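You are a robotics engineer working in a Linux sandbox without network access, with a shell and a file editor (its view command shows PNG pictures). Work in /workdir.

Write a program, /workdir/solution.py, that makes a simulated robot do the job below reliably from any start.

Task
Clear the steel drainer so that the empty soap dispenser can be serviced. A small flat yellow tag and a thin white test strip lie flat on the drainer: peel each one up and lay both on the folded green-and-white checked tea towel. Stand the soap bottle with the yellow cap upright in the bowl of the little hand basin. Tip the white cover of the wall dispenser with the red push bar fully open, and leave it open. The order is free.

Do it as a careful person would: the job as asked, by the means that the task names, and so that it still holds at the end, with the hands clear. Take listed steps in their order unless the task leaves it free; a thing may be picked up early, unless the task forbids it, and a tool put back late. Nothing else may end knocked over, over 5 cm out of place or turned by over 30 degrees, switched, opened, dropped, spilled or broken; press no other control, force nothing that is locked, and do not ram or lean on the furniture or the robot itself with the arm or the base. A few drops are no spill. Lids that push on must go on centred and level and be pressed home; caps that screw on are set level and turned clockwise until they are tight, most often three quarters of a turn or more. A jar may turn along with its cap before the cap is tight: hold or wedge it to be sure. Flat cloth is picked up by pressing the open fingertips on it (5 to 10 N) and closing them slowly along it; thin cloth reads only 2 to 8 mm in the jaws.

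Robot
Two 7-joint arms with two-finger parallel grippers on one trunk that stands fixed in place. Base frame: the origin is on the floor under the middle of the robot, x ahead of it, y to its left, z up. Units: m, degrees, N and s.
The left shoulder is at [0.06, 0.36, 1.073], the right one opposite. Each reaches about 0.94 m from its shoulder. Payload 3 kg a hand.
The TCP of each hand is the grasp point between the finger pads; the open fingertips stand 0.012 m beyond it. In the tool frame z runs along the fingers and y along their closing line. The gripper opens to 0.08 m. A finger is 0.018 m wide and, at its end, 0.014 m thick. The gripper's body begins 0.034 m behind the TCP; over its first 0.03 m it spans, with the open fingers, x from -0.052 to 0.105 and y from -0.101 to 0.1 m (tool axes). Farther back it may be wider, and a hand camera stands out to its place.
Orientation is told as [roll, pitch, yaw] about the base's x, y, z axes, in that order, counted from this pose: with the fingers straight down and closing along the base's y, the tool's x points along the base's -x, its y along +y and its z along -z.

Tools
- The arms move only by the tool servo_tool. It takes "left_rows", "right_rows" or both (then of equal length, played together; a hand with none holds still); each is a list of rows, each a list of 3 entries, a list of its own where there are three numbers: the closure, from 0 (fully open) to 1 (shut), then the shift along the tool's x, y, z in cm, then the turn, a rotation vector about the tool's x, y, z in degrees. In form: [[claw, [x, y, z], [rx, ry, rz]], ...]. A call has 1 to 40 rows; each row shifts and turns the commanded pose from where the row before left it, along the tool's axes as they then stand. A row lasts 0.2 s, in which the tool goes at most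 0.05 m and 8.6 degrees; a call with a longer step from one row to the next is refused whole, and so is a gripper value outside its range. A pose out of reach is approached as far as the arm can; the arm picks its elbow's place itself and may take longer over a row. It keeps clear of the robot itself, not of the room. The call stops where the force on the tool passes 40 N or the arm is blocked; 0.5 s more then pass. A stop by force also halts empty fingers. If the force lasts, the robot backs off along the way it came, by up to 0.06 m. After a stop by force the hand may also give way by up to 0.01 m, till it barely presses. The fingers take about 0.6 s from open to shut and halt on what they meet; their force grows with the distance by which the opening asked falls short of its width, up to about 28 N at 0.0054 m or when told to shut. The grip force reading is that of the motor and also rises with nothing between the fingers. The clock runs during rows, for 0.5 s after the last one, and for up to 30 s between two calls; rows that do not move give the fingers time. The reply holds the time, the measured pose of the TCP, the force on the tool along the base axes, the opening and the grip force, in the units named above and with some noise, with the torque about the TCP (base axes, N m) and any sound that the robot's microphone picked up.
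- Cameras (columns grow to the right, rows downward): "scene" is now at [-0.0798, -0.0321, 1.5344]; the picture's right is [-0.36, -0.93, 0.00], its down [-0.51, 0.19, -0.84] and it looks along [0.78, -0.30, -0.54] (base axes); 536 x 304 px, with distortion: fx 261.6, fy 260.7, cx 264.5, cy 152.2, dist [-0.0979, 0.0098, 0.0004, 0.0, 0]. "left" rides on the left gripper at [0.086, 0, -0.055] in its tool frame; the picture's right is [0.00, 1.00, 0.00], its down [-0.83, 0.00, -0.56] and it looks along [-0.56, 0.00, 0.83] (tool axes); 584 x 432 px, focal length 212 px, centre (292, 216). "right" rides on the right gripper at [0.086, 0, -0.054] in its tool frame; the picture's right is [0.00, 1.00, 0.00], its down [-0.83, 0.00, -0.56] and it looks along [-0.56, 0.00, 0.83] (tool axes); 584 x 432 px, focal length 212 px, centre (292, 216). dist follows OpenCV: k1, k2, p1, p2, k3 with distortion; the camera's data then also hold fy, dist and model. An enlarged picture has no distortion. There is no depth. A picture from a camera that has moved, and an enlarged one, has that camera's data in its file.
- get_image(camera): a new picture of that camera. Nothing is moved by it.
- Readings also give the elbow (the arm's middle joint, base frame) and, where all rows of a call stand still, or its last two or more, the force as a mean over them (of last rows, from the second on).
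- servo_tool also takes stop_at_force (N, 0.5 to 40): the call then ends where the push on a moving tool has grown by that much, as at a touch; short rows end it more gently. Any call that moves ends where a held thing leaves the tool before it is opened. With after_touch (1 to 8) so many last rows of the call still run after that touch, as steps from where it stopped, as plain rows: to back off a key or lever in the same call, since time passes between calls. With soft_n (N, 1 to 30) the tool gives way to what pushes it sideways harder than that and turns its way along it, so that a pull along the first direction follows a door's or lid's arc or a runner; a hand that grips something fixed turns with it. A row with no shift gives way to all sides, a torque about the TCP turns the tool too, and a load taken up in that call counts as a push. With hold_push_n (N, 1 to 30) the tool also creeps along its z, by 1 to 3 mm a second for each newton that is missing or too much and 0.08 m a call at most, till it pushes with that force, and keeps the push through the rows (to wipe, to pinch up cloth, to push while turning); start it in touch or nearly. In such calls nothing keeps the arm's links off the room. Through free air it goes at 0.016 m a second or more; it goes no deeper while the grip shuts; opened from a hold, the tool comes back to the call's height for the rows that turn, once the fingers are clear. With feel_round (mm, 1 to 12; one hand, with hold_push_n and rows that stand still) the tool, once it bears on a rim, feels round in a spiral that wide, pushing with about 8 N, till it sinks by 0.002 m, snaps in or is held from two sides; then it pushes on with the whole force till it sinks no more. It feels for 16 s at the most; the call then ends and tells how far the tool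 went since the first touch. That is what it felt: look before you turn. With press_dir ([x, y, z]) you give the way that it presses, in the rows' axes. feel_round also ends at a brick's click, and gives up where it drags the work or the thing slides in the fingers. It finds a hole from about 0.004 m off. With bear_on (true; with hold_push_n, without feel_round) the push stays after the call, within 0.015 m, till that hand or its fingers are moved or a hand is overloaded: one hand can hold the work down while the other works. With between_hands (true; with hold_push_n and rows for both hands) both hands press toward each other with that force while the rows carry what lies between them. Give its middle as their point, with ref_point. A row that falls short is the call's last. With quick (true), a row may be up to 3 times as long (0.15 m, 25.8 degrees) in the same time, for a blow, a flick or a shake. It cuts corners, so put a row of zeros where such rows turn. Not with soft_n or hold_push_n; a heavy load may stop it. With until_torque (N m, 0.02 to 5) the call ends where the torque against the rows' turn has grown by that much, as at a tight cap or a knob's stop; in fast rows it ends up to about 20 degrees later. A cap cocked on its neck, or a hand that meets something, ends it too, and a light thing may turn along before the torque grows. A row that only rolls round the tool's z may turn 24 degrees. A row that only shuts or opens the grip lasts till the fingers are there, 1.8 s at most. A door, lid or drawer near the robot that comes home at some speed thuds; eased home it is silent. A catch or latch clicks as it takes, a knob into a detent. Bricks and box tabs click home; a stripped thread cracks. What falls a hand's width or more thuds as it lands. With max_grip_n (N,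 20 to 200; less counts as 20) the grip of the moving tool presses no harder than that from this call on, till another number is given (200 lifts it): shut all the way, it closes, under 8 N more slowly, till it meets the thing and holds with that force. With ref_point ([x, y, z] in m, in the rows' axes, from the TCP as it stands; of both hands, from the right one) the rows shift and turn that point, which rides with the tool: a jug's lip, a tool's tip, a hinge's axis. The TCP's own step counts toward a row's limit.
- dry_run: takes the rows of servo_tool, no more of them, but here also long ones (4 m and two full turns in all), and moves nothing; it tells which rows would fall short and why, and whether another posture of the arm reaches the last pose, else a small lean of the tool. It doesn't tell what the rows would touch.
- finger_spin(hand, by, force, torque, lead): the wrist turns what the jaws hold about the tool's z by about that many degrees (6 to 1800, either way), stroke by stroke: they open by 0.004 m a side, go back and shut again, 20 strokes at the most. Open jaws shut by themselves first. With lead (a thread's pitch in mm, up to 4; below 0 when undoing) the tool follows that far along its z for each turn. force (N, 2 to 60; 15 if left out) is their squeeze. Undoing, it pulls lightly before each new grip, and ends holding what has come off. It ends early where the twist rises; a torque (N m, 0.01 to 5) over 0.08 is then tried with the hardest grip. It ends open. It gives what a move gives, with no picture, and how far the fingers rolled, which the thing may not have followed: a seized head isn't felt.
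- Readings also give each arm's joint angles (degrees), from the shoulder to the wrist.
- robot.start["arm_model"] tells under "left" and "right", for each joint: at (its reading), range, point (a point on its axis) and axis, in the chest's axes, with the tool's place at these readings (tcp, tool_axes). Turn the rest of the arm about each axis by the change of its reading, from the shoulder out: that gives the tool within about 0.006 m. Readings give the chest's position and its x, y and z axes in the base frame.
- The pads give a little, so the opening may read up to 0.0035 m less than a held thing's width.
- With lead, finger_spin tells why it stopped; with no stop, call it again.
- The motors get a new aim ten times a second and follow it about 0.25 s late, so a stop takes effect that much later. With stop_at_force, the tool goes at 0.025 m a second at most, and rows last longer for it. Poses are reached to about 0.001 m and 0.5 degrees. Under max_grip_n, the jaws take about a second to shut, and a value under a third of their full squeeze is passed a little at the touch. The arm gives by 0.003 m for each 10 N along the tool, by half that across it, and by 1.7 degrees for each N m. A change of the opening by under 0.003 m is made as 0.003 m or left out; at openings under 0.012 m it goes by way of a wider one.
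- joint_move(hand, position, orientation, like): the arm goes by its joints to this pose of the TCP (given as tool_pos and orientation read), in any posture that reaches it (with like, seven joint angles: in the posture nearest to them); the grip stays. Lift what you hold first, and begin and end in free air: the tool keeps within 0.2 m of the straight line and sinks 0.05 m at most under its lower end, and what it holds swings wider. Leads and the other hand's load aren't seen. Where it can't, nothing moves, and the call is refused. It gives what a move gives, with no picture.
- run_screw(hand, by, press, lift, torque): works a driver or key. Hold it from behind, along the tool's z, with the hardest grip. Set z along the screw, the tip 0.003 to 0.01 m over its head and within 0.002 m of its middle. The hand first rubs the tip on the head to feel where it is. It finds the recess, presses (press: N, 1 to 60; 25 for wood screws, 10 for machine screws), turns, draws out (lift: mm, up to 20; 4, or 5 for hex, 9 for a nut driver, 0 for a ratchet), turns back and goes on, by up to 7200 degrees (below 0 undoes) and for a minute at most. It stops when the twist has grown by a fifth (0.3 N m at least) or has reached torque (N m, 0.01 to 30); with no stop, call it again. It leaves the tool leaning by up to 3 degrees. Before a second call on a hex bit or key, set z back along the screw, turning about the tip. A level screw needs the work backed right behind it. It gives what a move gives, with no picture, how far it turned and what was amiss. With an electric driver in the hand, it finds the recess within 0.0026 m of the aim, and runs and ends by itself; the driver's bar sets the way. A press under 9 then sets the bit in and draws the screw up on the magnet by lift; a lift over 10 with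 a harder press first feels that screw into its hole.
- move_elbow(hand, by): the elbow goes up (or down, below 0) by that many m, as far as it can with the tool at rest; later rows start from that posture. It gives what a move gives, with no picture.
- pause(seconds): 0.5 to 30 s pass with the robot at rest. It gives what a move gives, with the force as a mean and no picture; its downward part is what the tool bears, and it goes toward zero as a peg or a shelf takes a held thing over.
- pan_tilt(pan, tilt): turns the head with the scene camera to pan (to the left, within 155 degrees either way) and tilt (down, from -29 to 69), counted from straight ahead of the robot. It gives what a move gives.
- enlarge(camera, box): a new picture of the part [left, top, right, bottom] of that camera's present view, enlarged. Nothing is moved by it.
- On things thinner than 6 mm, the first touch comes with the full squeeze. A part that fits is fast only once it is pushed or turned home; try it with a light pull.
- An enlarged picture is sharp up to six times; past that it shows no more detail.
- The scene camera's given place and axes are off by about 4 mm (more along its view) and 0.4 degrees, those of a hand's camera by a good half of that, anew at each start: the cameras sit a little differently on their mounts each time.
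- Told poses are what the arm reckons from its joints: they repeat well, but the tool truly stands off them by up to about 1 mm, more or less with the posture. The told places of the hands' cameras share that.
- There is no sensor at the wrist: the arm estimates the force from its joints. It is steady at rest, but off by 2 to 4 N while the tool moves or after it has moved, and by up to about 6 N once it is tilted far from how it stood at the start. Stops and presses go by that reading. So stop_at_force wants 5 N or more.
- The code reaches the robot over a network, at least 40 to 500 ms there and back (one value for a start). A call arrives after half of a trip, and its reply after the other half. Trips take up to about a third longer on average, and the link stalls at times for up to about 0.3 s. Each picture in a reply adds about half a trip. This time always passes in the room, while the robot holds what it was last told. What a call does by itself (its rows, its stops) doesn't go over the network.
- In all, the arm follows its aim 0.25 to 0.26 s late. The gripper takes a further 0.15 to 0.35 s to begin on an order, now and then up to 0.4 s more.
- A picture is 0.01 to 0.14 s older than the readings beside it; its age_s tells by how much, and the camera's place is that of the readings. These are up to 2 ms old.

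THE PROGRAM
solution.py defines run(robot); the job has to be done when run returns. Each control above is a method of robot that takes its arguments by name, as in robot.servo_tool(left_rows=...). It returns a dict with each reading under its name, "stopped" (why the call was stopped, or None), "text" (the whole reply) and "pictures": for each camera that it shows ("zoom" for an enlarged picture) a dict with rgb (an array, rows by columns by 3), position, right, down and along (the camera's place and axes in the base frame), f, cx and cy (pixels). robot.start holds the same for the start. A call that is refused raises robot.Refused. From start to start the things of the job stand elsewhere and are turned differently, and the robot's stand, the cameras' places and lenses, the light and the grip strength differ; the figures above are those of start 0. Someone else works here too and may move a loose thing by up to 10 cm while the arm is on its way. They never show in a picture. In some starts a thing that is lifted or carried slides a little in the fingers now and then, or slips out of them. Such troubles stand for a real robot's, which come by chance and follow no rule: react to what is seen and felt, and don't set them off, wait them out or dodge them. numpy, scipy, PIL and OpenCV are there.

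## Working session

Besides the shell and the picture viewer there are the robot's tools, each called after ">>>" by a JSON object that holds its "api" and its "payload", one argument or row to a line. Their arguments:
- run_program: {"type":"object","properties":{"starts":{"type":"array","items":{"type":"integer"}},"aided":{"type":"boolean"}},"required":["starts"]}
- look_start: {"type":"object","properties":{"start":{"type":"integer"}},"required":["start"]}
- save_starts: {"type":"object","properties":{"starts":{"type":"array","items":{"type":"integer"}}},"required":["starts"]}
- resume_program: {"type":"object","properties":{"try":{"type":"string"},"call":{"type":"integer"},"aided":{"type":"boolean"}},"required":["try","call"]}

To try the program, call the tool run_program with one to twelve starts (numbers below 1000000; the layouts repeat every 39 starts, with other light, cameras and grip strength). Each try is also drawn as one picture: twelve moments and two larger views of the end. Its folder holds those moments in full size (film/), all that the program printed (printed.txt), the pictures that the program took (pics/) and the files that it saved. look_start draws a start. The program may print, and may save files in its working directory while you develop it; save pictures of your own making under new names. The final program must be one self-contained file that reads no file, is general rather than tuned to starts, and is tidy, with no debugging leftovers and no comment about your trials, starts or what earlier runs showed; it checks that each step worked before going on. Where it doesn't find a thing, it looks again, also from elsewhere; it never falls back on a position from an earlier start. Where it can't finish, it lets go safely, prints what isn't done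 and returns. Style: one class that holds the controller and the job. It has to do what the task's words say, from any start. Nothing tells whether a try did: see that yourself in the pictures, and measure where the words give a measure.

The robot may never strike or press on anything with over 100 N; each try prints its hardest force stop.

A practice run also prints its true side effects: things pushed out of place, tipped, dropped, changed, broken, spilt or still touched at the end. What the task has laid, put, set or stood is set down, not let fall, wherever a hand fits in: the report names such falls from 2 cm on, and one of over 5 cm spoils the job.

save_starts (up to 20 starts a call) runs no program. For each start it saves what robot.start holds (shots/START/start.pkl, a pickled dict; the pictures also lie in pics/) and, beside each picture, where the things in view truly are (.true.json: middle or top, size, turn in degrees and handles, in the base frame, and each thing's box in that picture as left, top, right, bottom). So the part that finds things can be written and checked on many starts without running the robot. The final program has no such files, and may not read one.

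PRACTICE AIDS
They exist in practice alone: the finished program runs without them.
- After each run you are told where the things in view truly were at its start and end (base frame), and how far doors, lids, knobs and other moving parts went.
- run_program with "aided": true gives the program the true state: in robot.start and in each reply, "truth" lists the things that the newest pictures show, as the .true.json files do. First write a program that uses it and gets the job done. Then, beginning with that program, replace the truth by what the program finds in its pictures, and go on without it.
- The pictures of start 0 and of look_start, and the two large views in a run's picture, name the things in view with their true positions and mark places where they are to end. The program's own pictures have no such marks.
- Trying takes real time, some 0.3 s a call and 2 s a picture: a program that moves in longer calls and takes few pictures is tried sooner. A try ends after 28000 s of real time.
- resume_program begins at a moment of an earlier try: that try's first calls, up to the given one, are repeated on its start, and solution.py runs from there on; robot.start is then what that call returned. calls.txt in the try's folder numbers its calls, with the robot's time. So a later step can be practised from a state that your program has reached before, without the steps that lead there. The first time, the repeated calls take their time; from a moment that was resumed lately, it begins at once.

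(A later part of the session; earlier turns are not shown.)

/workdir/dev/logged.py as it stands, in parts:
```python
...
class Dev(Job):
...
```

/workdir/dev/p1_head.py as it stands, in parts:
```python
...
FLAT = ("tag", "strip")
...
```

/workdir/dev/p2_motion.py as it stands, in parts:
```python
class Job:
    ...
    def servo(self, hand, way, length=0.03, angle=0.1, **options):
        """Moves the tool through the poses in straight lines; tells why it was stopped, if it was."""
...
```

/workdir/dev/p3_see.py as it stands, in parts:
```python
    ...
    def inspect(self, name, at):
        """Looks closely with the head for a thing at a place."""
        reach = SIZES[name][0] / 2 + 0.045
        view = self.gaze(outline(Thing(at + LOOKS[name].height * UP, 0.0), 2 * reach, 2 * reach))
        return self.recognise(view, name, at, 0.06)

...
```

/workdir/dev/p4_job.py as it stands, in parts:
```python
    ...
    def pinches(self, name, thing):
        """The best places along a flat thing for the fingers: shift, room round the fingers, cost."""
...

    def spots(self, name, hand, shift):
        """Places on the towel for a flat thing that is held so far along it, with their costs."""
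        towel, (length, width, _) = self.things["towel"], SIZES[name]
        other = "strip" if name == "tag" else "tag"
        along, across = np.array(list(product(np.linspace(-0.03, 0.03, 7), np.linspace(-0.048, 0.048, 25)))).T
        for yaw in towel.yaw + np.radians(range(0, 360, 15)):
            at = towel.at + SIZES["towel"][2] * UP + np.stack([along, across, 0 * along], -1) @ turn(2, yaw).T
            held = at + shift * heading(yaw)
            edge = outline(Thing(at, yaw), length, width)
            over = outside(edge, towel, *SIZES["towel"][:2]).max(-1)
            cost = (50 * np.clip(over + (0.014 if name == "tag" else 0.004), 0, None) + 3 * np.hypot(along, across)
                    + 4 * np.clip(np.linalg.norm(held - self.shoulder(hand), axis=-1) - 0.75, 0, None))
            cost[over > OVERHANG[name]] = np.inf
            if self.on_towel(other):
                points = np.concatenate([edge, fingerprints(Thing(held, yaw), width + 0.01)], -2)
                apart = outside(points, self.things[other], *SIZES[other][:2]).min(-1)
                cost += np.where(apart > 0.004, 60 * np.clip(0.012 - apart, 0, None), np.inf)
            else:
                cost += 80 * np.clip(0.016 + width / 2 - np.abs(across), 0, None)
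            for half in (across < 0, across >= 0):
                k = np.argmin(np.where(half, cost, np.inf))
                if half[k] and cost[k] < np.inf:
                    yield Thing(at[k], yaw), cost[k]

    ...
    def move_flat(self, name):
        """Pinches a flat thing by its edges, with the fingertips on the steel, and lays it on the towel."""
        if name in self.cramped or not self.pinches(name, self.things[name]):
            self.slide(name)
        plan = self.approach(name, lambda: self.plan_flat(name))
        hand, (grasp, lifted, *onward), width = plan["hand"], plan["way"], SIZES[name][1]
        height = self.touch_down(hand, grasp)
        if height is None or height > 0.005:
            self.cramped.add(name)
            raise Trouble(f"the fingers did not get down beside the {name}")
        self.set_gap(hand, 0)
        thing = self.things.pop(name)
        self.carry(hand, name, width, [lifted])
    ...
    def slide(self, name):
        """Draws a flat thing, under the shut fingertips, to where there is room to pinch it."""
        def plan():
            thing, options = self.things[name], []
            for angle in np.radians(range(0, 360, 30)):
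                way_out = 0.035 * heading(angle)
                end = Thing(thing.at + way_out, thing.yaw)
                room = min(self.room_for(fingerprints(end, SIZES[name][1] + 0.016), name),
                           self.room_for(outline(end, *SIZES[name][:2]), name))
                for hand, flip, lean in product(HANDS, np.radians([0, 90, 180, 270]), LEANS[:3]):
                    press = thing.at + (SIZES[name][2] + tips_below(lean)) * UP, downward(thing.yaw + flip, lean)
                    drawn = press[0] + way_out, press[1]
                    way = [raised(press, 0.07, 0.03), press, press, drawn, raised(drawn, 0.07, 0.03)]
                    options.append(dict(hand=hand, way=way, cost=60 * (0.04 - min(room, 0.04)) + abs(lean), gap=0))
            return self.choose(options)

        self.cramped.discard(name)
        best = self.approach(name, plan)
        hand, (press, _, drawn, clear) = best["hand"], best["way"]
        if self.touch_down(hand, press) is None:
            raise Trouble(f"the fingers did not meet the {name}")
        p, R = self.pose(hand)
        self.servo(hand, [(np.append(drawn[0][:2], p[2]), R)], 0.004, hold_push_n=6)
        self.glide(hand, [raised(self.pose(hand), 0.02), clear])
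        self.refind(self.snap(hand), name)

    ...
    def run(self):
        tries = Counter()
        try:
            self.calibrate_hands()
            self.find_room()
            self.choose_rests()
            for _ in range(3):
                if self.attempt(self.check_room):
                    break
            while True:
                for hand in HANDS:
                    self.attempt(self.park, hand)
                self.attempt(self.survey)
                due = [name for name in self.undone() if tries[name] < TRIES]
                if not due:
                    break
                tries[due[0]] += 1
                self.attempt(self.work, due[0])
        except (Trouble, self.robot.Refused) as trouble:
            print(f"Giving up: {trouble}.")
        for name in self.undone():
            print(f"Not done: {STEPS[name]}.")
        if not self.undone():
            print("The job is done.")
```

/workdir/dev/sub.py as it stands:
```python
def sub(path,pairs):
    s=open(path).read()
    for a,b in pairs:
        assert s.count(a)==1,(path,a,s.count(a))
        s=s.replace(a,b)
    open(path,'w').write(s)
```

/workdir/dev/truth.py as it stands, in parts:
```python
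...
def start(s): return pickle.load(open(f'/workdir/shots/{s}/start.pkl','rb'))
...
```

View /workdir/runs/032_start1006/film.png

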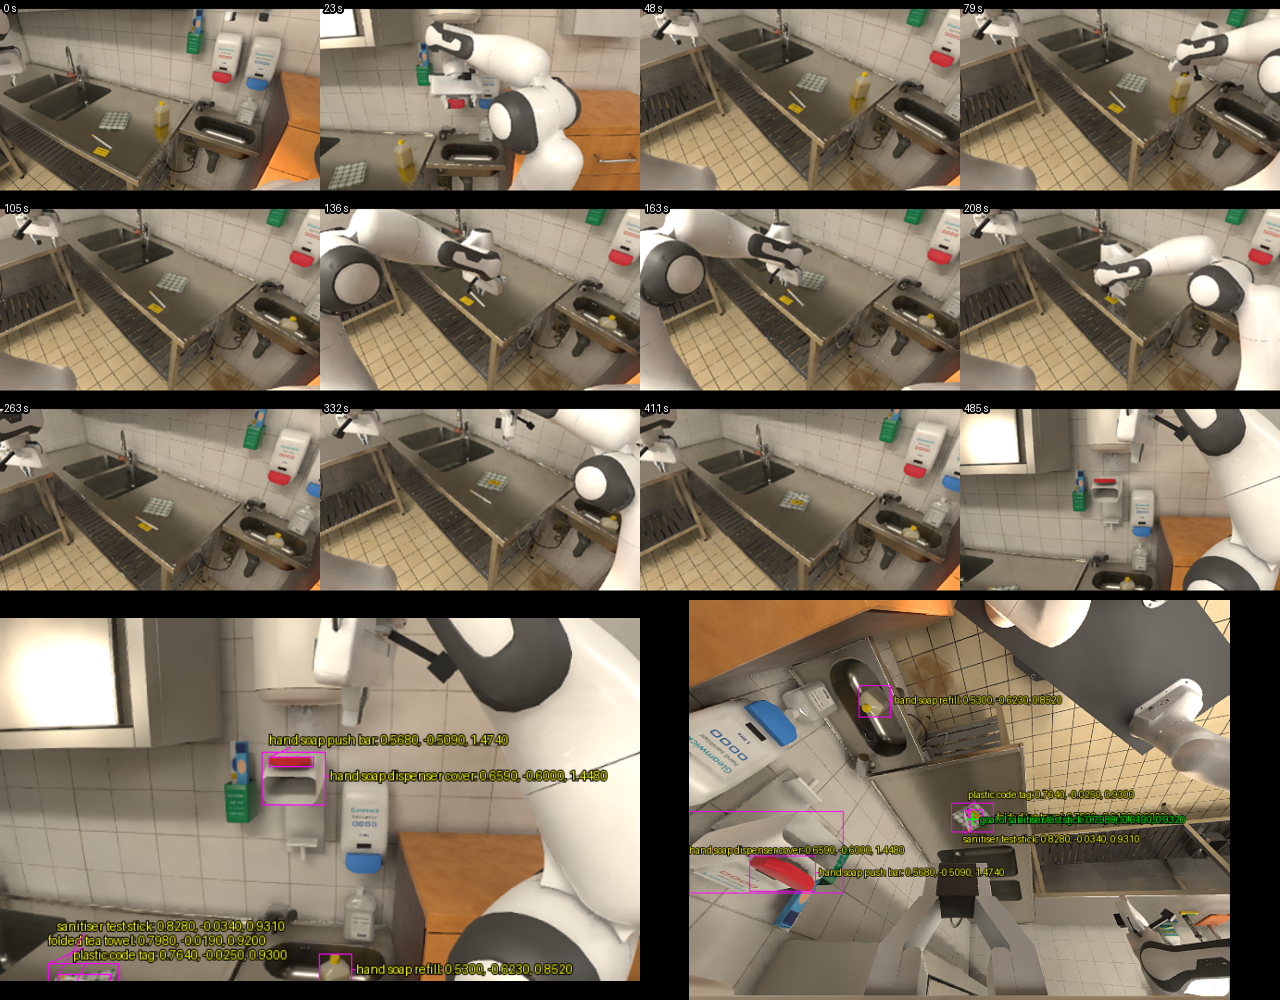

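```bash
cd /workdir; ls runs/032_start1006/pics | grep png | tr '\n' ' '; cut -c1-170 runs/032_start1006/calls.txt | sed -n 150,278p | tr '\n' ';'; cat dev/logged.py; cat dev/build.sh
```

```text
000_left.png 000_right.png 000_scene.png 002_zoom.png 004_zoom.png 014_right.png 027_zoom.png 030_zoom.png 032_zoom.png 035_zoom.png 038_zoom.png 046_right.png 048_right.png 062_right.png 071_zoom.png 073_zoom.png 076_zoom.png 078_zoom.png 083_left.png 085_left.png 093_left.png 100_zoom.png 102_zoom.png 104_zoom.png 107_zoom.png 111_left.png 114_left.png 121_left.png 128_zoom.png 130_zoom.png 132_zoom.png 134_zoom.png 141_right.png 143_right.png 150_right.png 157_right.png 159_right.png 177_zoom.png 179_zoom.png 182_zoom.png 184_zoom.png 186_zoom.png 193_right.png 195_right.png 201_right.png 208_right.png 210_right.png 218_right.png 224_right.png 233_zoom.png 235_zoom.png 237_zoom.png 240_zoom.png 251_right.png 253_right.png 260_right.png 267_right.png 277_zoom.png 279_zoom.png 281_zoom.png 283_zoom.png 295_right.png 304_right.png 311_zoom.png 313_zoom.png 315_zoom.png 317_zoom.png 320_zoom.png 150 263.0 s pan_tilt;151 263.4 s enlarge;152 265.5 s pan_tilt;153 265.9 s enlarge;154 267.6 s pan_tilt;155 268.1 s enlarge;156 271.1 s joint_move;157 272.7 s joint_move;158 274.6 s joint_move;159 276.4 s joint_move;160 277.6 s servo_tool;161 278.1 s get_image;162 279.9 s servo_tool;163 280.3 s get_image;164 281.9 s servo_tool;165 284.0 s servo_tool;166 286.3 s servo_tool;167 289.2 s servo_tool;168 290.9 s servo_tool;169 291.4 s get_image;170 296.1 s joint_move;171 297.8 s joint_move;172 299.4 s joint_move;173 301.0 s joint_move;174 302.9 s servo_tool;175 303.4 s get_image;176 305.2 s servo_tool;177 305.6 s get_image;178 307.2 s servo_tool;179 309.4 s servo_tool;180 311.6 s servo_tool;181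 313.9 s servo_tool;182 315.2 s servo_tool;183 318.4 s servo_tool;184 318.9 s get_image;185 320.4 s servo_tool;186 322.1 s servo_tool;187 324.5 s servo_tool;188 326.2 s servo_tool;189 328.4 s servo_tool;190 328.8 s get_image;191 331.8 s joint_move;192 333.6 s joint_move;193 336.1 s joint_move;194 337.8 s joint_move;195 340.2 s joint_move;196 341.9 s joint_move;197 343.4 s pan_tilt;198 343.9 s enlarge;199 346.1 s pan_tilt;200 346.6 s enlarge;201 348.8 s pan_tilt;202 349.2 s enlarge;203 351.0 s pan_tilt;204 351.4 s enlarge;205 355.5 s joint_move;206 357.2 s joint_move;207 358.9 s joint_move;208 360.6 s joint_move;209 362.4 s joint_move;210 364.0 s joint_move;211 365.6 s joint_move;212 367.0 s joint_move;213 368.7 s servo_tool;214 369.1 s get_image;215 371.5 s servo_tool;216 371.9 s get_image;217 374.2 s servo_tool;218 376.4 s servo_tool;219 378.6 s servo_tool;220 380.4 s servo_tool;221 382.6 s servo_tool;222 385.7 s servo_tool;223 386.1 s get_image;224 387.8 s servo_tool;225 389.7 s servo_tool;226 392.1 s servo_tool;227 393.9 s servo_tool;228 396.1 s servo_tool;229 396.6 s get_image;230 398.9 s joint_move;231 400.6 s joint_move;232 402.3 s joint_move;233 404.7 s joint_move;234 406.3 s joint_move;235 408.1 s joint_move;236 409.8 s joint_move;237 411.3 s pan_tilt;238 411.8 s enlarge;239 414.0 s pan_tilt;240 414.4 s enlarge;241 416.7 s pan_tilt;242 417.2 s enlarge;243 419.1 s pan_tilt;244 419.6 s enlarge;245 422.1 s joint_move;246 424.4 s joint_move;247 425.8 s joint_move;248 427.1 s joint_move;249 428.5 s joint_move;250 429.9 s joint_move;251 431.3 s joint_move;252 433.0 s joint_move;253 434.8 s joint_move;254 436.5 s servo_tool;255 437.0 s get_image;256 439.1 s servo_tool;257 442.1 s servo_tool;258 451.0 s servo_tool;259 454.0 s servo_tool;260 458.3 s servo_tool;261 461.1 s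 servo_tool;262 462.8 s servo_tool;263 463.2 s get_image;264 465.2 s joint_move;265 466.9 s joint_move;266 468.6 s joint_move;267 470.2 s joint_move;268 471.9 s joint_move;269 473.4 s pan_tilt;270 473.8 s enlarge;271 476.1 s pan_tilt;272 476.6 s enlarge;273 478.8 s pan_tilt;274 479.2 s enlarge;275 481.0 s pan_tilt;276 481.5 s enlarge;277 483.8 s pan_tilt;278 484.3 s enlarge;

import time, pickle, traceback
np.set_printoptions(precision=4, suppress=True, linewidth=200)
NAMES=dict(tag='plastic code tag',strip='sanitiser test stick',towel='folded tea towel',bottle='hand soap refill')
LOG=open('log.txt','w')
def log(*a): print(*a,file=LOG,flush=True)
_print=print
class Dev(Job):
    def __init__(self, robot):
        super().__init__(robot); self.th={}; self.note(robot.start); self.data=[]; self.kind='start'; self.flags=[]
    def note(self,d):
        for t in d.get('truth') or []: self.th[t['name']]=t
    def flag(self,s): self.flags.append(s); log('FLAG',s)
    def call(self,control,**a):
        try: d=super().call(control,**a)
        except self.robot.Refused as e:
            self.flag('refused %s %s'%(control,str(e)[:80])); raise
        self.note(d)
        h=a.get('hand') or ('left' if 'left_rows' in a else 'right' if 'right_rows' in a else None)
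        if h and control!='dry_run':
            ex=[l for l in d['text'].split('\n') if not l.startswith(('left_','right_','t:','chest','head','right joints allow','left joints allow'))]
            ex=[e for e in ex if not e.startswith('stops so far')]; ex=[e[:60]+'..' if 'changed by as much' in e else e for e in ex]
            dq=''; clr=self.clearance(h,self.joints(h)[None],True)[0]
            if 'like' in a:
                de=np.linalg.norm(self.links(h,self.joints(h))[0]-self.links(h,np.radians(a['like']))[0],axis=1).max()
                dq=' dq %.0f de %.3f'%(np.abs(np.array(a['like'])-d[h+'_joint angles']).max(),de)
                if de>0.035: dq+=' like %s'%np.round(a['like']).astype(int).tolist(); self.flag('leg off %.0f cm clr %.3f'%(100*de,clr))
            log('  t%.1f'%d['t'],control[:5],h[0],self.pose(h)[0],'q',np.round(d[h+'_joint angles']).astype(int).tolist(),'F',np.round(np.array(d[h+'_force'])@self.axes,1),'g',d[h+'_finger_gap'],d[h+'_finger_force'],'clr %.3f'%clr+dq,*ex)
        if control in('get_image','enlarge'):
            for cam,pic in (d.get('pictures') or {}).items():
                p=dict(pic); p['rgb']=cv2.imencode('.png',np.ascontiguousarray(pic['rgb']))[1]
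                self.data.append(dict(kind=self.kind,cam=cam,pic=p,truth=dict(self.th),seen=[t['name'] for t in d.get('truth') or []],state={k:v for k,v in self.state.items() if k not in('pictures','truth')},gap=dict(self.gap),
                    origin=self.origin,axes=self.axes,mounts=dict(self.mounts),things={k:tuple(v) for k,v in self.things.items()}))
        return d
    def view(self,picture,camera,carrier):
        if self.data: self.data[-1]['carrier']=carrier
        return super().view(picture,camera,carrier)
    def true(self,name):
        t=self.th.get(NAMES[name])
        if t is None: return None
        p=self.in_room(t['centre']); p[2]=t['foot_top_z'][0]; yaw=np.radians(t['yaw'])-np.arctan2(self.axes[1,0],self.axes[0,0])
        if name=='towel': p=p-0.008*heading(yaw+np.pi/2)
        return Thing(p,yaw)
    def err(self,name,thing):
        t=self.true(name)
        if t is None: return ''
        return 'err %s %.0f'%(np.round(1000*(thing.at-t.at)).astype(int),0 if name=='bottle' else np.degrees(wrap(thing.yaw-t.yaw,np.radians(min(180,LOOKS[name].period)))))
    def room_err(self):
        c=self.th.get('hand soap dispenser cover')
        if not c: return ''
        a=unit(c['axis'])@self.axes
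        return 'room err %s yaw %.2f'%(np.round(-1000*self.in_room(c['pivot'])[:2],1),np.degrees(np.arctan2(a[0],a[1])))
    def find_room(self):
        self.kind='room'; super().find_room(); log('ROOM',self.room_err(),{k:np.round(1000*v,1) for k,v in self.mounts.items()}); self.room=self.room_err()
    def refine_room(self,hand):
        self.kind='refine'; super().refine_room(hand); log('REFINED',self.room_err()); self.room+=' -> '+self.room_err()[9:].split('yaw')[0]
    def read_cover(self,view):
        super().read_cover(view); log('COVER #%d %.1f true'%(len(self.data)-1,np.degrees(self.cover)),self.th.get('hand soap dispenser cover',{}).get('now'))
    def recognise(self,view,name,around,radius):
        self.data[-1].setdefault('asked',[]).append((name,around,radius))
        r=super().recognise(view,name,around,radius)
        log('    see #%d'%(len(self.data)-1),self.data[-1]['cam'],name,'NONE' if r is None else '%.2f %s %.0f %s'%(r[0],r[1].at.round(3),np.degrees(r[1].yaw),self.err(name,r[1])),'all',self.last)
        t=self.true(name)
        if r is not None and t is not None and np.linalg.norm(r[1].at-t.at)>0.02: self.flag('false %s %.2f #%d'%(name,r[0],len(self.data)-1))
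        return r
    def sightings(self,view,name,around,radius):
        r=super().sightings(view,name,around,radius); self.last=[round(float(s),2) for s,_ in r[:3]]; return r
    def touch_down(self,hand,pose):
        r=super().touch_down(hand,pose); log('TOUCH',r); return r
    def choose(self,options,*a,**k):
        t0=time.time(); r=super().choose(options,*a,**k)
        log('PLAN',None if r is None else '%s cost %.2f room %.3f play %.0f'%(r['hand'],r['cost'],r['room'],np.degrees(r['play'])),'%.1fs'%(time.time()-t0)); return r
    def survey(self):
        self.kind='survey'; t0=time.time(); super().survey()
        log('SURVEY',{n:(t.at.round(3).tolist(),round(np.degrees(t.yaw)),self.err(n,t)) for n,t in self.things.items()},np.degrees(self.cover),self.vouched,'real %.0f'%(time.time()-t0))
    def search(self,name):
        self.flag('search '+name); self.kind='search'; super().search(name)
    def slide(self,name):
        self.flag('slide '+name); super().slide(name)
    def work(self,name):
        t0=time.time(); log('=== WORK',name); self.kind=name
        try: super().work(name)
        except Trouble as e: log('TROUBLE',e); raise
        finally: log('=== END',name,'real %.0f'%(time.time()-t0),{n:self.th.get(NAMES[n],{}).get('tilt') for n in NAMES})
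def run(robot):
    j=Dev(robot); j.room=''
    try: j.run()
    finally:
        pickle.dump(j.data,open('data.pkl','wb')); print(j.room,'|',j.flags)
#!/bin/bash
cd /workdir/dev
if [ "$1" = final ]; then cat p1_head.py p1b_vision.py p2_motion.py p3_see.py p4_job.py p5_run.py > ../solution.py
else cat p1_head.py p1b_vision.py p2_motion.py p3_see.py p4_job.py logged.py $1 > ../solution.py; fi
python -m py_compile ../solution.py && wc -l ../solution.py
```

```bash
cd /workdir; python - <<'E'
import cv2,numpy as np
names="083_left 085_left 093_left 111_left 114_left 121_left 141_right 143_right 150_right 157_right 159_right 193_right 195_right 201_right 208_right 210_right".split()
ims=[]
for n in names:
    im=cv2.imread(f'runs/032_start1006/pics/{n}.png'); im=cv2.resize(im,(400,296)); cv2.putText(im,n,(5,18),0,0.6,(0,0,255),2); ims.append(im)
cv2.imwrite('view/s1006.png',np.vstack([np.hstack(ims[i:i+4]) for i in range(0,16,4)]))
E
cd dev; ./build.sh
```

```text
1422 ../solution.py
```

View /workdir/view/s1006.png

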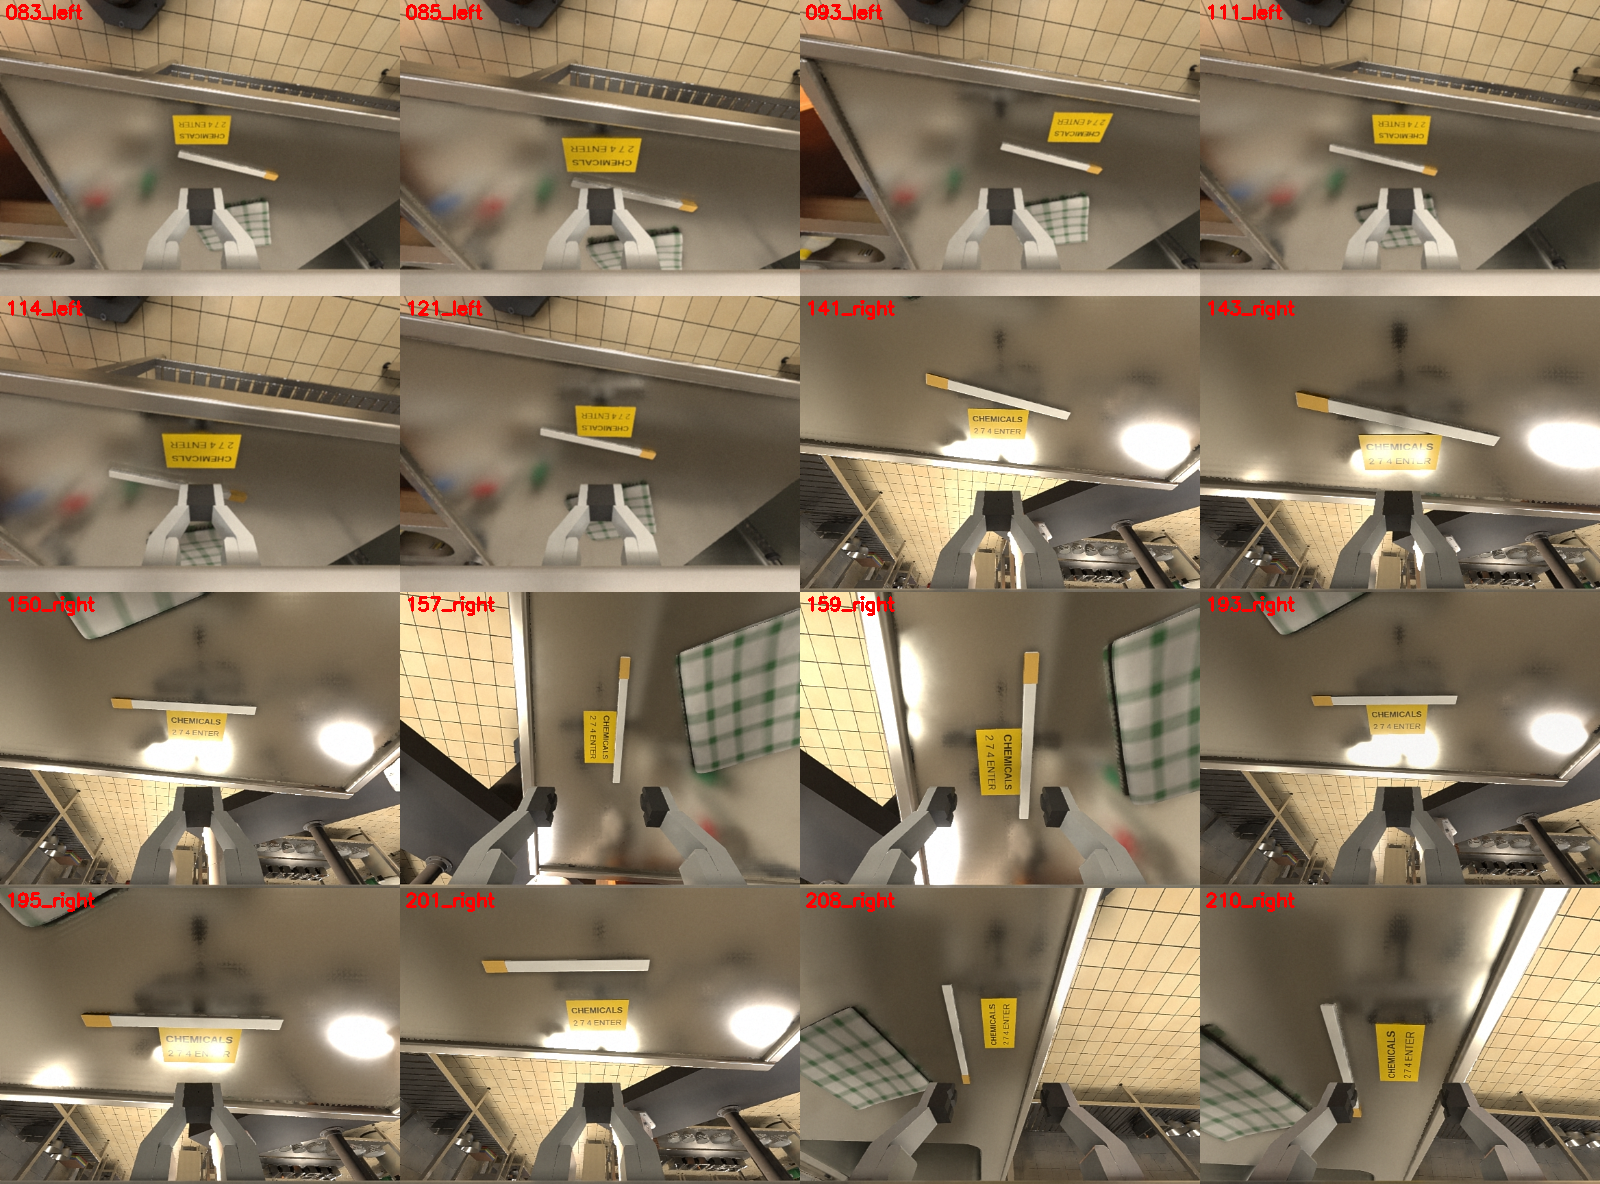

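>>> {"api": "run_program", "payload": {
  "starts": [1006],
  "aided": true
}}

```text
start 1006: the program ran to its end; ended at 320 s after 180 calls; force stops 0; side effects: none; picture: runs/033_start1006/film.png
truly, at the start (base frame, m): plastic code tag middle [0.564, 0.067, 0.913], turned -127.0 degrees; folded tea towel middle [0.798, -0.019, 0.92], turned 71.0 degrees; sanitiser test stick middle [0.638, 0.066, 0.914], turned 36.0 degrees; hand soap refill middle [0.699, -0.277, 0.984], turned 109.0 degrees; hand basin top [0.552, -0.605, 0.78], turned -135.0 degrees; hand soap dispenser cover middle [0.686, -0.627, 1.306], turned to 0.0 degrees (shut 0.0, open 85.0)
truly, at the end (base frame, m): plastic code tag middle [0.76, -0.023, 0.93], turned -111.0 degrees; folded tea towel middle [0.798, -0.019, 0.92], turned 71.0 degrees; sanitiser test stick middle [0.825, -0.036, 0.931], turned 36.0 degrees; hand soap refill middle [0.531, -0.622, 0.852], turned 75.0 degrees; hand soap dispenser cover middle [0.659, -0.6, 1.448], turned to 85.0 degrees (shut 0.0, open 85.0); hand soap push bar middle [0.568, -0.509, 1.474], slid to -0.0 (shut 0.0, open 0.012)
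truly, parts that move: hand soap dispenser cover turns from 0 (shut) to 85 (open) degrees: 0 at the start, 0 to 85 on the way, 85 at the end; hand soap push bar slides from 0 (shut) to 12 (open) mm: -0 at the start, -0 to -0 on the way, -0 at the end; hand sanitiser dispenser cover turns from 0 (shut) to 85 (open) degrees: 0 at the start, 0 to 0 on the way, 0 at the end; hand sanitiser push bar slides from 0 (shut) to 12 (open) mm: -0 at the start, -0 to -0 on the way, -0 at the end
The job is done.
room err [4.8 1.3] yaw 0.13 -> [ 1.  -0.1]  -> [0.3 0.8]  | ['slide tag']
```

```bash
cd /workdir; grep -n "WORK tag" runs/033_start1006/log.txt; sed -n '/WORK tag/,/END tag/p' runs/033_start1006/log.txt | cut -c1-230; grep SURVEY runs/033_start1006/log.txt | cut -c1-400
```

```text
56:=== WORK tag
=== WORK tag
FLAG slide tag
PLAN left cost 2.63 room 0.038 play 54 0.4s
  t114.8 joint l [-0.7689  0.5883  1.1468] q [-3, -2, 12, 110, -4, 74, -16] F [-0.7  0.4  0. ] g 0.08 0.0 clr 0.189 dq 5 de 0.002
  t117.1 joint l [-0.6379  0.4036  1.0262] q [-1, 10, 33, 115, -6, 57, -2] F [-1.1  1.   1.1] g 0.08 0.0 clr 0.136 dq 2 de 0.001
  t119.6 servo l [-0.6378  0.4037  1.0262] q [-1, 10, 33, 115, -6, 57, -2] F [-1.   1.   0.7] g 0.0 18.6 clr 0.136
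    see #15 left tag 0.99 [-0.637  0.405  0.912] 98 err [-1  0  0] 0 all [0.99]
  t121.9 servo l [-0.6375  0.4041  0.9701] q [0, 14, 32, 118, -10, 50, 0] F [-0.3 -0.3  0.8] g 0.0 18.6 clr 0.080
    see #16 left tag 1.00 [-0.637  0.405  0.912] 98 err [-1  0  0] 0 all [1.0, 0.42, 0.41]
  t123.9 servo l [-0.6372  0.4056  0.9487] q [0, 16, 31, 119, -12, 47, 1] F [0.1 0.1 1.2] g 0.0 19.0 clr 0.060
  t126.0 servo l [-0.6368  0.4053  0.9311] q [1, 18, 30, 119, -13, 45, 2] F [0.  0.3 0.5] g 0.0 18.3 clr 0.045
  t128.3 servo l [-0.6362  0.4055  0.9266] q [1, 19, 30, 119, -13, 45, 3] F [ 0.4 -0.1  0.6] g 0.0 18.8 clr 0.039 stopped in row 7 (left hand): the force on the tool changed ..
TOUCH 0.0005999999999999339
  t131.2 servo l [-0.6213  0.3742  0.9263] q [5, 20, 30, 118, -14, 46, 7] F [0.5 1.6 5.9] g 0.0 18.9 clr 0.038
  t133.2 servo l [-0.6206  0.3722  1.0243] q [3, 12, 32, 113, -7, 57, 1] F [-1.3  0.3  0.2] g 0.0 18.9 clr 0.134
    see #17 left tag 1.00 [-0.623  0.375  0.912] 98 err [-1 -1  0] 0 all [1.0]
PLAN right cost 0.78 room 0.032 play 20 0.4s
  t136.8 joint l [-0.7547  0.5791  1.1479] q [-10, -2, 20, 109, -4, 74, -14] F [0.1 0.6 0.8] g 0.0 19.0 clr 0.189 dq 4 de 0.002
  t138.6 joint l [-0.9629  0.6628  1.2755] q [-14, -15, 0, 105, 0, 90, -30] F [ 0.8 -0.5  0.6] g 0.0 18.5 clr 0.172 dq 0 de 0.001
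  t140.3 joint r [-0.4892  0.0563  1.5191] q [18, -14, -1, 64, -8, 120, -39] F [ 0.9 -0.1 -0.6] g 0.0598 0.0 clr 0.146 dq 1 de 0.001
  t142.2 joint r [-0.5251  0.2707  1.4052] q [26, 2, 8, 69, -16, 100, -48] F [ 0.3  0.3 -0.7] g 0.0598 0.0 clr 0.085 dq 12 de 0.002
  t143.9 joint r [-0.5713  0.3548  1.2162] q [39, 8, -3, 89, -8, 79, -32] F [1.3 0.4 0. ] g 0.0598 0.0 clr 0.163 dq 1 de 0.002
  t145.6 joint r [-0.6201  0.355   1.024 ] q [39, 14, 0, 108, 0, 59, -15] F [1.3 1.3 0.5] g 0.0598 0.1 clr 0.132 dq 4 de 0.004
  t147.4 servo r [-0.6198  0.3545  1.0239] q [39, 13, 0, 108, 0, 59, -15] F [1.4 1.1 0.5] g 0.0557 0.1 clr 0.133
    see #18 right tag 0.99 [-0.62   0.375  0.912] 98 err [ 1 -1  0] 0 all [0.99]
  t149.7 servo r [-0.6174  0.354   0.9692] q [38, 17, 0, 112, 0, 51, -15] F [1.  0.6 1.3] g 0.0557 0.1 clr 0.078
    see #19 right tag 0.99 [-0.621  0.377  0.912] 96 err [1 1 0] -2 all [0.99, 0.4, 0.4]
  t151.7 servo r [-0.6184  0.3556  0.9459] q [41, 19, -3, 112, 2, 48, -14] F [0.  0.  1.3] g 0.0557 0.1 clr 0.054
  t153.9 servo r [-0.6194  0.3559  0.9293] q [42, 21, -3, 112, 1, 47, -14] F [0.8 0.1 1.3] g 0.0557 0.0 clr 0.037
  t156.1 servo r [-0.6193  0.3558  0.9249] q [41, 21, -3, 113, 2, 46, -14] F [-0.6  1.1  1.4] g 0.0557 0.1 clr 0.033 stopped in row 7 (right hand): the force on the tool changed..
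TOUCH 0.0009000000000000119
  t158.6 servo r [-0.6192  0.3558  0.9249] q [41, 21, -3, 113, 2, 46, -14] F [-0.2  1.1  1.1] g 0.039 23.9 clr 0.033
  t159.9 servo r [-0.6193  0.3559  0.9581] q [41, 18, -3, 112, 1, 50, -14] F [ 0.   0.8 -1.1] g 0.039 23.8 clr 0.066
  t163.2 servo r [-0.4193  0.4601  0.9587] q [25, 47, -2, 64, 2, 68, -45] F [-0.3 -0.1  0.1] g 0.039 23.7 clr 0.078
    see #20 right towel 0.55 [-0.406  0.516  0.912] 24 err [-3  3  1] -2 all [0.55, 0.47, 0.47]
PLAN right cost 0.34 room 0.061 play 21 0.0s
  t165.2 servo r [-0.4251  0.4639  0.96  ] q [26, 48, -2, 63, 2, 70, -45] F [ 0.6 -0.4 -0.4] g 0.039 24.0 clr 0.080
  t167.1 servo r [-0.4261  0.4613  0.9451] q [26, 47, -2, 66, 1, 67, -45] F [0.9 1.4 1. ] g 0.039 23.7 clr 0.066
  t169.4 servo r [-0.4254  0.4616  0.941 ] q [26, 48, -2, 66, 1, 66, -45] F [1.2 1.3 1.2] g 0.039 24.4 clr 0.061 stopped in row 7 (right hand): the force on the tool changed..
TOUCH -1.1102230246251565e-16
  t171.0 servo r [-0.4254  0.4616  0.9411] q [26, 48, -2, 66, 1, 66, -45] F [1.3 1.3 1. ] g 0.05 0.1 clr 0.061
  t173.1 servo r [-0.4259  0.4624  1.0407] q [25, 46, -1, 54, 1, 80, -45] F [ 0.4  1.6 -1.8] g 0.05 0.1 clr 0.157
    see #21 right towel 0.84 [-0.4    0.515  0.912] 25 err [3 2 1] -1 all [0.84, 0.68, 0.66]
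    see #21 right tag 0.99 [-0.433  0.48   0.929] 112 err [0 0 0] -2 all [0.99]
=== END tag real 133 {'tag': 0, 'strip': 0, 'towel': 0, 'bottle': 0}
SURVEY {'towel': ([-0.398, 0.515, 0.912], 25, 'err [4 2 1] -1'), 'bottle': ([-0.298, 0.256, 0.912], -1, 'err [0 0 0] 0'), 'tag': ([-0.638, 0.402, 0.912], 98, 'err [-2 -3  0] 0'), 'strip': ([-0.585, 0.459, 0.912], 81, 'err [-2  2  0] -0')} 0.0 set() real 39
SURVEY {'towel': ([-0.4, 0.515, 0.912], 24, 'err [3 2 1] -2'), 'tag': ([-0.638, 0.403, 0.912], 98, 'err [-2 -2  0] 0'), 'strip': ([-0.584, 0.46, 0.912], 82, 'err [-2  3  0] 1'), 'bottle': ([-0.17, -0.106, 0.78], -36, 'err [3 0 0] 0')} 0.0 {'bottle'} real 19
SURVEY {'towel': ([-0.398, 0.514, 0.912], 25, 'err [4 1 1] -1'), 'strip': ([-0.585, 0.46, 0.912], 81, 'err [-2  3  0] -0'), 'bottle': ([-0.171, -0.106, 0.78], -36, 'err [2 0 0] 0'), 'tag': ([-0.435, 0.479, 0.929], 116, 'err [-1 -1  0] 2')} 0.0 {'tag', 'towel', 'bottle'} real 14
SURVEY {'towel': ([-0.398, 0.515, 0.912], 25, 'err [4 2 1] -1'), 'bottle': ([-0.171, -0.106, 0.78], -36, 'err [2 0 0] 0'), 'tag': ([-0.435, 0.479, 0.929], 116, 'err [-2 -1  0] 2'), 'strip': ([-0.378, 0.519, 0.929], 81, 'err [1 3 0] -0')} 0.0 {'tag', 'towel', 'bottle', 'strip'} real 16
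SURVEY {'towel': ([-0.398, 0.514, 0.912], 25, 'err [3 2 1] -1'), 'bottle': ([-0.17, -0.106, 0.78], -36, 'err [2 1 0] 0'), 'tag': ([-0.435, 0.478, 0.929], 116, 'err [-2 -1  0] 2'), 'strip': ([-0.378, 0.519, 0.929], 81, 'err [-1  3  0] -0')} 84.5 {'tag', 'towel', 'bottle', 'strip'} real 24
```

```bash
cd /workdir; cat > solution.py <<'E'
def run(robot):
    print(robot.start["stopped"]); print(robot.start["text"])
E
python - <<'E'
import glob,re,numpy as np
vals={'tag':[], 'strip':[]}
for f in sorted(glob.glob('runs/0[23]*/log.txt')):
    cur=None; first=False
    for l in open(f):
        if l.startswith('=== WORK'): cur=l.split()[2]; first=True
        if l.startswith('FLAG slide'): first=False
        if l.startswith('TOUCH') and cur in vals and first:
            first=False
            v=l.split()[1]
            if v!='None': vals[cur].append((float(v),f))
for k,v in vals.items():
    a=np.array([x[0] for x in v])*1000
    print(k,len(a),np.percentile(a,[0,1,5,50,95,99,100]).round(1), [(round(x[0]*1000,1),x[1][5:-8]) for x in sorted(v)[-6:]])
E
```

```text
tag 70 [-1.3 -0.8 -0.5  0.3  0.9 12.8 13.8] [(0.8, '031_start38'), (0.9, '029_start15'), (1.0, '027_start26'), (7.9, '028_start27'), (12.3, '028_start32'), (13.8, '027_start21')]
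strip 58 [-1.6 -1.  -0.5  0.3  1.9  2.4  2.5] [(0.9, '029_start26'), (1.6, '030_start3'), (1.8, '030_start37'), (2.3, '030_start37'), (2.3, '030_start37'), (2.5, '030_start14')]
```

>>> {"api": "resume_program", "payload": {
  "try": "032_start1006",
  "call": 135
}}

```text
start 1006: the program ran to its end; ended at 238 s after 0 calls; force stops 1, the hardest at 40 N; side effects: none; picture: runs/034_start1006/film.png
truly, at the start (base frame, m): plastic code tag middle [0.564, 0.067, 0.913], turned -127.0 degrees; folded tea towel middle [0.798, -0.019, 0.92], turned 71.0 degrees; sanitiser test stick middle [0.638, 0.066, 0.914], turned 36.0 degrees; hand soap refill middle [0.699, -0.277, 0.984], turned 109.0 degrees; hand basin top [0.552, -0.605, 0.78], turned -135.0 degrees; hand soap dispenser cover middle [0.686, -0.627, 1.306], turned to 0.0 degrees (shut 0.0, open 85.0)
truly, at the end (base frame, m): plastic code tag middle [0.621, 0.058, 0.913], turned -130.0 degrees; folded tea towel middle [0.798, -0.019, 0.92], turned 71.0 degrees; sanitiser test stick middle [0.649, 0.053, 0.914], turned 50.0 degrees; hand soap refill middle [0.53, -0.623, 0.852], turned 74.0 degrees; hand soap dispenser cover middle [0.686, -0.627, 1.306], turned to 0.0 degrees (shut 0.0, open 85.0)
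truly, parts that move: hand soap dispenser cover turns from 0 (shut) to 85 (open) degrees: 0 at the start, 0 to 0 on the way, 0 at the end; hand soap push bar slides from 0 (shut) to 12 (open) mm: -0 at the start, -0 to -0 on the way, -0 at the end; hand sanitiser dispenser cover turns from 0 (shut) to 85 (open) degrees: 0 at the start, 0 to 0 on the way, 0 at the end; hand sanitiser push bar slides from 0 (shut) to 12 (open) mm: -0 at the start, -0 to -0 on the way, -0 at the end
None
t: 238.3
left_tool_pos: [0.5139, 0.4815, 1.2755]
left_orientation: [0.1, 0.1, -15.1]
left_force: [-0.1, 0.5, 0.0]
left_mean force: [-0.33, 0.35, 0.04]
left_torque: [-0.13, 0.04, -0.07]
left_finger_gap: 0.0
left_finger_force: 18.6
left_joint angles: [-14.3, -15.0, -0.5, 104.9, -0.3, 90.1, -29.9]
left_elbow: [0.058, 0.36, 1.4]
right_tool_pos: [0.6234, 0.0565, 0.9305]
right_orientation: [0.1, 14.9, -130.6]
right_force: [1.0, 0.8, 0.9]
right_mean force: [0.96, 0.67, 1.1]
right_torque: [0.12, 0.02, 0.07]
right_finger_gap: 0.0
right_finger_force: 17.8
right_joint angles: [-21.2, 63.8, 74.4, 98.4, -71.1, 58.5, -157.3]
right_elbow: [0.362, -0.392, 1.1931]
right joints allow a turn about the tool's z of: [340.0, -50.0]
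chest position: [-0.0001, 0.0001, 1.0731]
chest axes: [[1.0, 0.0, 0.0], [0.0, 1.0, 0.0], [0.0, 0.0, 1.0]]
head pan, tilt: [4.0, 40.6]
stops so far: 1, the hardest at 40 N
```

>>> {"api": "resume_program", "payload": {
  "try": "032_start1006",
  "call": 71
}}

```text
start 1006: the program ran to its end; ended at 134 s after 0 calls; force stops 1, the hardest at 40 N; side effects: none; picture: runs/035_start1006/film.png
truly, at the start (base frame, m): plastic code tag middle [0.564, 0.067, 0.913], turned -127.0 degrees; folded tea towel middle [0.798, -0.019, 0.92], turned 71.0 degrees; sanitiser test stick middle [0.638, 0.066, 0.914], turned 36.0 degrees; hand soap refill middle [0.699, -0.277, 0.984], turned 109.0 degrees; hand basin top [0.552, -0.605, 0.78], turned -135.0 degrees; hand soap dispenser cover middle [0.686, -0.627, 1.306], turned to 0.0 degrees (shut 0.0, open 85.0)
truly, at the end (base frame, m): plastic code tag middle [0.611, 0.113, 0.913], turned -128.0 degrees; folded tea towel middle [0.798, -0.019, 0.92], turned 71.0 degrees; sanitiser test stick middle [0.638, 0.066, 0.914], turned 36.0 degrees; hand soap refill middle [0.53, -0.623, 0.852], turned 74.0 degrees; hand soap dispenser cover middle [0.686, -0.627, 1.306], turned to 0.0 degrees (shut 0.0, open 85.0)
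truly, parts that move: hand soap dispenser cover turns from 0 (shut) to 85 (open) degrees: 0 at the start, 0 to 0 on the way, 0 at the end; hand soap push bar slides from 0 (shut) to 12 (open) mm: -0 at the start, -0 to -0 on the way, -0 at the end; hand sanitiser dispenser cover turns from 0 (shut) to 85 (open) degrees: 0 at the start, 0 to 0 on the way, 0 at the end; hand sanitiser push bar slides from 0 (shut) to 12 (open) mm: -0 at the start, -0 to -0 on the way, -0 at the end
stopped in row 5 (left hand): the force on the tool passed its limit at 40 N (the readings are from after the stop); the commanded pose is now the measured one
t: 133.8
left_tool_pos: [0.5603, 0.0564, 0.9246]
left_orientation: [0.0, -0.1, -37.1]
left_force: [0.9, 1.5, 0.2]
left_torque: [-0.07, 0.08, -0.04]
left_finger_gap: 0.0
left_finger_force: 1.3
left_joint angles: [28.2, 17.1, 3.1, 119.1, -1.3, 43.8, -4.9]
left_elbow: [0.2089, 0.275, 1.3511]
right_tool_pos: [0.2166, -0.3599, 1.5731]
right_orientation: [-5.0, -8.7, 30.4]
right_force: [1.4, 0.2, -0.1]
right_torque: [-0.2, 0.26, 0.03]
right_finger_gap: 0.0598
right_finger_force: 0.1
right_joint angles: [0.8, -30.0, -0.2, 60.1, -0.2, 140.0, -29.6]
right_elbow: [-0.027, -0.3611, 1.3882]
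left joints allow a turn about the tool's z of: [240.0, -130.0]
chest position: [-0.0001, 0.0002, 1.0731]
chest axes: [[1.0, 0.0, 0.0], [0.0, 1.0, -0.0001], [0.0, 0.0001, 1.0]]
head pan, tilt: [4.1, 40.4]
stops so far: 1, the hardest at 40 N
stopped in row 5 (left hand): the force on the tool passed its limit at 40 N (the readings are from after the stop); the commanded pose is now the measured one
```

>>> {"api": "resume_program", "payload": {
  "try": "032_start1006",
  "call": 70
}}

```text
start 1006: the program ran to its end; ended at 132 s after 0 calls; force stops 0; side effects: none; picture: runs/036_start1006/film.png
truly, at the start (base frame, m): plastic code tag middle [0.564, 0.067, 0.913], turned -127.0 degrees; folded tea towel middle [0.798, -0.019, 0.92], turned 71.0 degrees; sanitiser test stick middle [0.638, 0.066, 0.914], turned 36.0 degrees; hand soap refill middle [0.699, -0.277, 0.984], turned 109.0 degrees; hand basin top [0.552, -0.605, 0.78], turned -135.0 degrees; hand soap dispenser cover middle [0.686, -0.627, 1.306], turned to 0.0 degrees (shut 0.0, open 85.0)
truly, at the end (base frame, m): plastic code tag middle [0.611, 0.113, 0.913], turned -128.0 degrees; folded tea towel middle [0.798, -0.019, 0.92], turned 71.0 degrees; sanitiser test stick middle [0.638, 0.066, 0.914], turned 36.0 degrees; hand soap refill middle [0.53, -0.623, 0.852], turned 74.0 degrees; hand soap dispenser cover middle [0.686, -0.627, 1.306], turned to 0.0 degrees (shut 0.0, open 85.0)
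truly, parts that move: hand soap dispenser cover turns from 0 (shut) to 85 (open) degrees: 0 at the start, 0 to 0 on the way, 0 at the end; hand soap push bar slides from 0 (shut) to 12 (open) mm: -0 at the start, -0 to -0 on the way, -0 at the end; hand sanitiser dispenser cover turns from 0 (shut) to 85 (open) degrees: 0 at the start, 0 to 0 on the way, 0 at the end; hand sanitiser push bar slides from 0 (shut) to 12 (open) mm: -0 at the start, -0 to -0 on the way, -0 at the end
stopped in row 7 (left hand): the force on the tool changed by as much as was asked; the commanded pose now lies on the row's line, as far along as the tool got
t: 131.9
left_tool_pos: [0.5628, 0.0675, 0.9246]
left_orientation: [0.1, 0.3, -37.3]
left_force: [0.0, 0.4, 0.1]
left_torque: [-0.14, -0.01, -0.03]
left_finger_gap: 0.0
left_finger_force: 19.2
left_joint angles: [27.6, 16.7, 2.7, 119.6, -1.3, 44.1, -6.1]
left_elbow: [0.2079, 0.278, 1.3521]
right_tool_pos: [0.2167, -0.36, 1.5731]
right_orientation: [-5.0, -8.7, 30.4]
right_force: [0.8, 0.3, 0.8]
right_torque: [-0.01, 0.17, 0.08]
right_finger_gap: 0.0598
right_finger_force: 0.1
right_joint angles: [0.8, -30.0, -0.2, 60.1, -0.2, 140.0, -29.6]
right_elbow: [-0.027, -0.3611, 1.3882]
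left joints allow a turn about the tool's z of: [240.0, -130.0]
chest position: [-0.0001, 0.0001, 1.0731]
chest axes: [[1.0, 0.0, 0.0], [0.0, 1.0, 0.0], [0.0, 0.0, 1.0]]
head pan, tilt: [4.1, 40.4]
stopped in row 7 (left hand): the force on the tool changed by as much as was asked; the commanded pose now lies on the row's line, as far along as the tool got
```

```bash
cd /workdir; cat > solution.py <<'E'
def run(robot):
    def show(r): print(r["stopped"], r["t"], r["left_tool_pos"], r["left_force"])
    rows=[[1.0,[0.0,-0.39,0.0],[0,0,0]]]*9
    try:
        show(robot.servo_tool(left_rows=rows, hold_push_n=6, stop_at_force=15))
    except robot.Refused as e:
        print("refused", e)
    back=[[1.0,[0.0,0.39,0.0],[0,0,0]]]*9
    show(robot.servo_tool(left_rows=[[1.0,[0,0,-0.5],[0,0,0]]]))
    show(robot.servo_tool(left_rows=[[1.0,[0,0,0.15],[0,0,0]]]*8, stop_at_force=5))
    show(robot.servo_tool(left_rows=[[1.0,[0,0,0.15],[0,0,0]]]))
    show(robot.servo_tool(left_rows=back, stop_at_force=15))
    show(robot.pause(seconds=1))
E
```

```text
(no output)
```

>>> {"api": "resume_program", "payload": {
  "try": "032_start1006",
  "call": 70
}}

```text
start 1006: the program ran to its end; ended at 142 s after 6 calls; force stops 1, the hardest at 40 N; side effects: none; picture: runs/037_start1006/film.png
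truly, at the start (base frame, m): plastic code tag middle [0.564, 0.067, 0.913], turned -127.0 degrees; folded tea towel middle [0.798, -0.019, 0.92], turned 71.0 degrees; sanitiser test stick middle [0.638, 0.066, 0.914], turned 36.0 degrees; hand soap refill middle [0.699, -0.277, 0.984], turned 109.0 degrees; hand basin top [0.552, -0.605, 0.78], turned -135.0 degrees; hand soap dispenser cover middle [0.686, -0.627, 1.306], turned to 0.0 degrees (shut 0.0, open 85.0)
truly, at the end (base frame, m): plastic code tag middle [0.611, 0.113, 0.913], turned -128.0 degrees; folded tea towel middle [0.798, -0.019, 0.92], turned 71.0 degrees; sanitiser test stick middle [0.638, 0.066, 0.914], turned 36.0 degrees; hand soap refill middle [0.53, -0.623, 0.852], turned 74.0 degrees; hand soap dispenser cover middle [0.686, -0.627, 1.306], turned to 0.0 degrees (shut 0.0, open 85.0)
truly, parts that move: hand soap dispenser cover turns from 0 (shut) to 85 (open) degrees: 0 at the start, 0 to 0 on the way, 0 at the end
stopped in row 3 (left hand): the force on the tool changed by as much as was asked; the commanded pose now lies on the row's line, as far along as the tool got 133.3 [0.5618, 0.0658, 0.9244] [-0.4, 1.6, 0.7]
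None 134.5 [0.5616, 0.0662, 0.9295] [0.7, 1.6, -0.5]
stopped in row 6 (left hand): the force on the tool changed by as much as was asked; the commanded pose now lies on the row's line, as far along as the tool got 136.6 [0.562, 0.0662, 0.9246] [0.4, 1.6, 1.7]
None 137.8 [0.562, 0.0662, 0.9246] [0.1, 2.1, 3.4]
stopped in row 4 (left hand): the force on the tool passed its limit at 40 N (the readings are from after the stop); the commanded pose is now the measured one 139.4 [0.5668, 0.0714, 0.9246] [-0.3, 0.8, -0.2]
None 141.3 [0.5667, 0.0712, 0.9246] [-0.1, 1.3, -0.4]
```

```bash
cd /workdir/dev; python - <<'E'
from sub import sub
sub('p4_job.py',[
("""        self.servo(hand, [(np.append(drawn[0][:2], p[2]), R)], 0.004, hold_push_n=6)
""","""        self.servo(hand, [(np.append(drawn[0][:2], p[2]), R)], 0.004, hold_push_n=6, stop_at_force=15)
"""),
("""        if name in self.cramped or not self.pinches(name, self.things[name]):
            self.slide(name)
""","""        if self.hemmed_in(name):
            self.slide(name)
"""),
("""    def spots(self, name, hand, shift):
""","""    def hemmed_in(self, name):
        \"\"\"Whether a flat thing is known to have no room for the fingers beside it.\"\"\"
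        return name in self.cramped or (name in self.things and not self.pinches(name, self.things[name]))

    def spots(self, name, hand, shift):
"""),
("""                if not due:
                    break
""","""                if not due:
                    break
                if tuple(due[:2]) == FLAT and self.hemmed_in("tag") and not self.hemmed_in("strip"):
                    due.remove("tag")       # it may be the strip that is in the way
"""),
])
E
cat > exp.py <<'E'

_hemmed = Dev.hemmed_in
def forced(self, name):
    import inspect
    if name == "tag" and inspect.stack()[1].function == "run": return True
    return _hemmed(self, name)
Dev.hemmed_in = forced
E
./build.sh exp.py
```

```text
1435 ../solution.py
```

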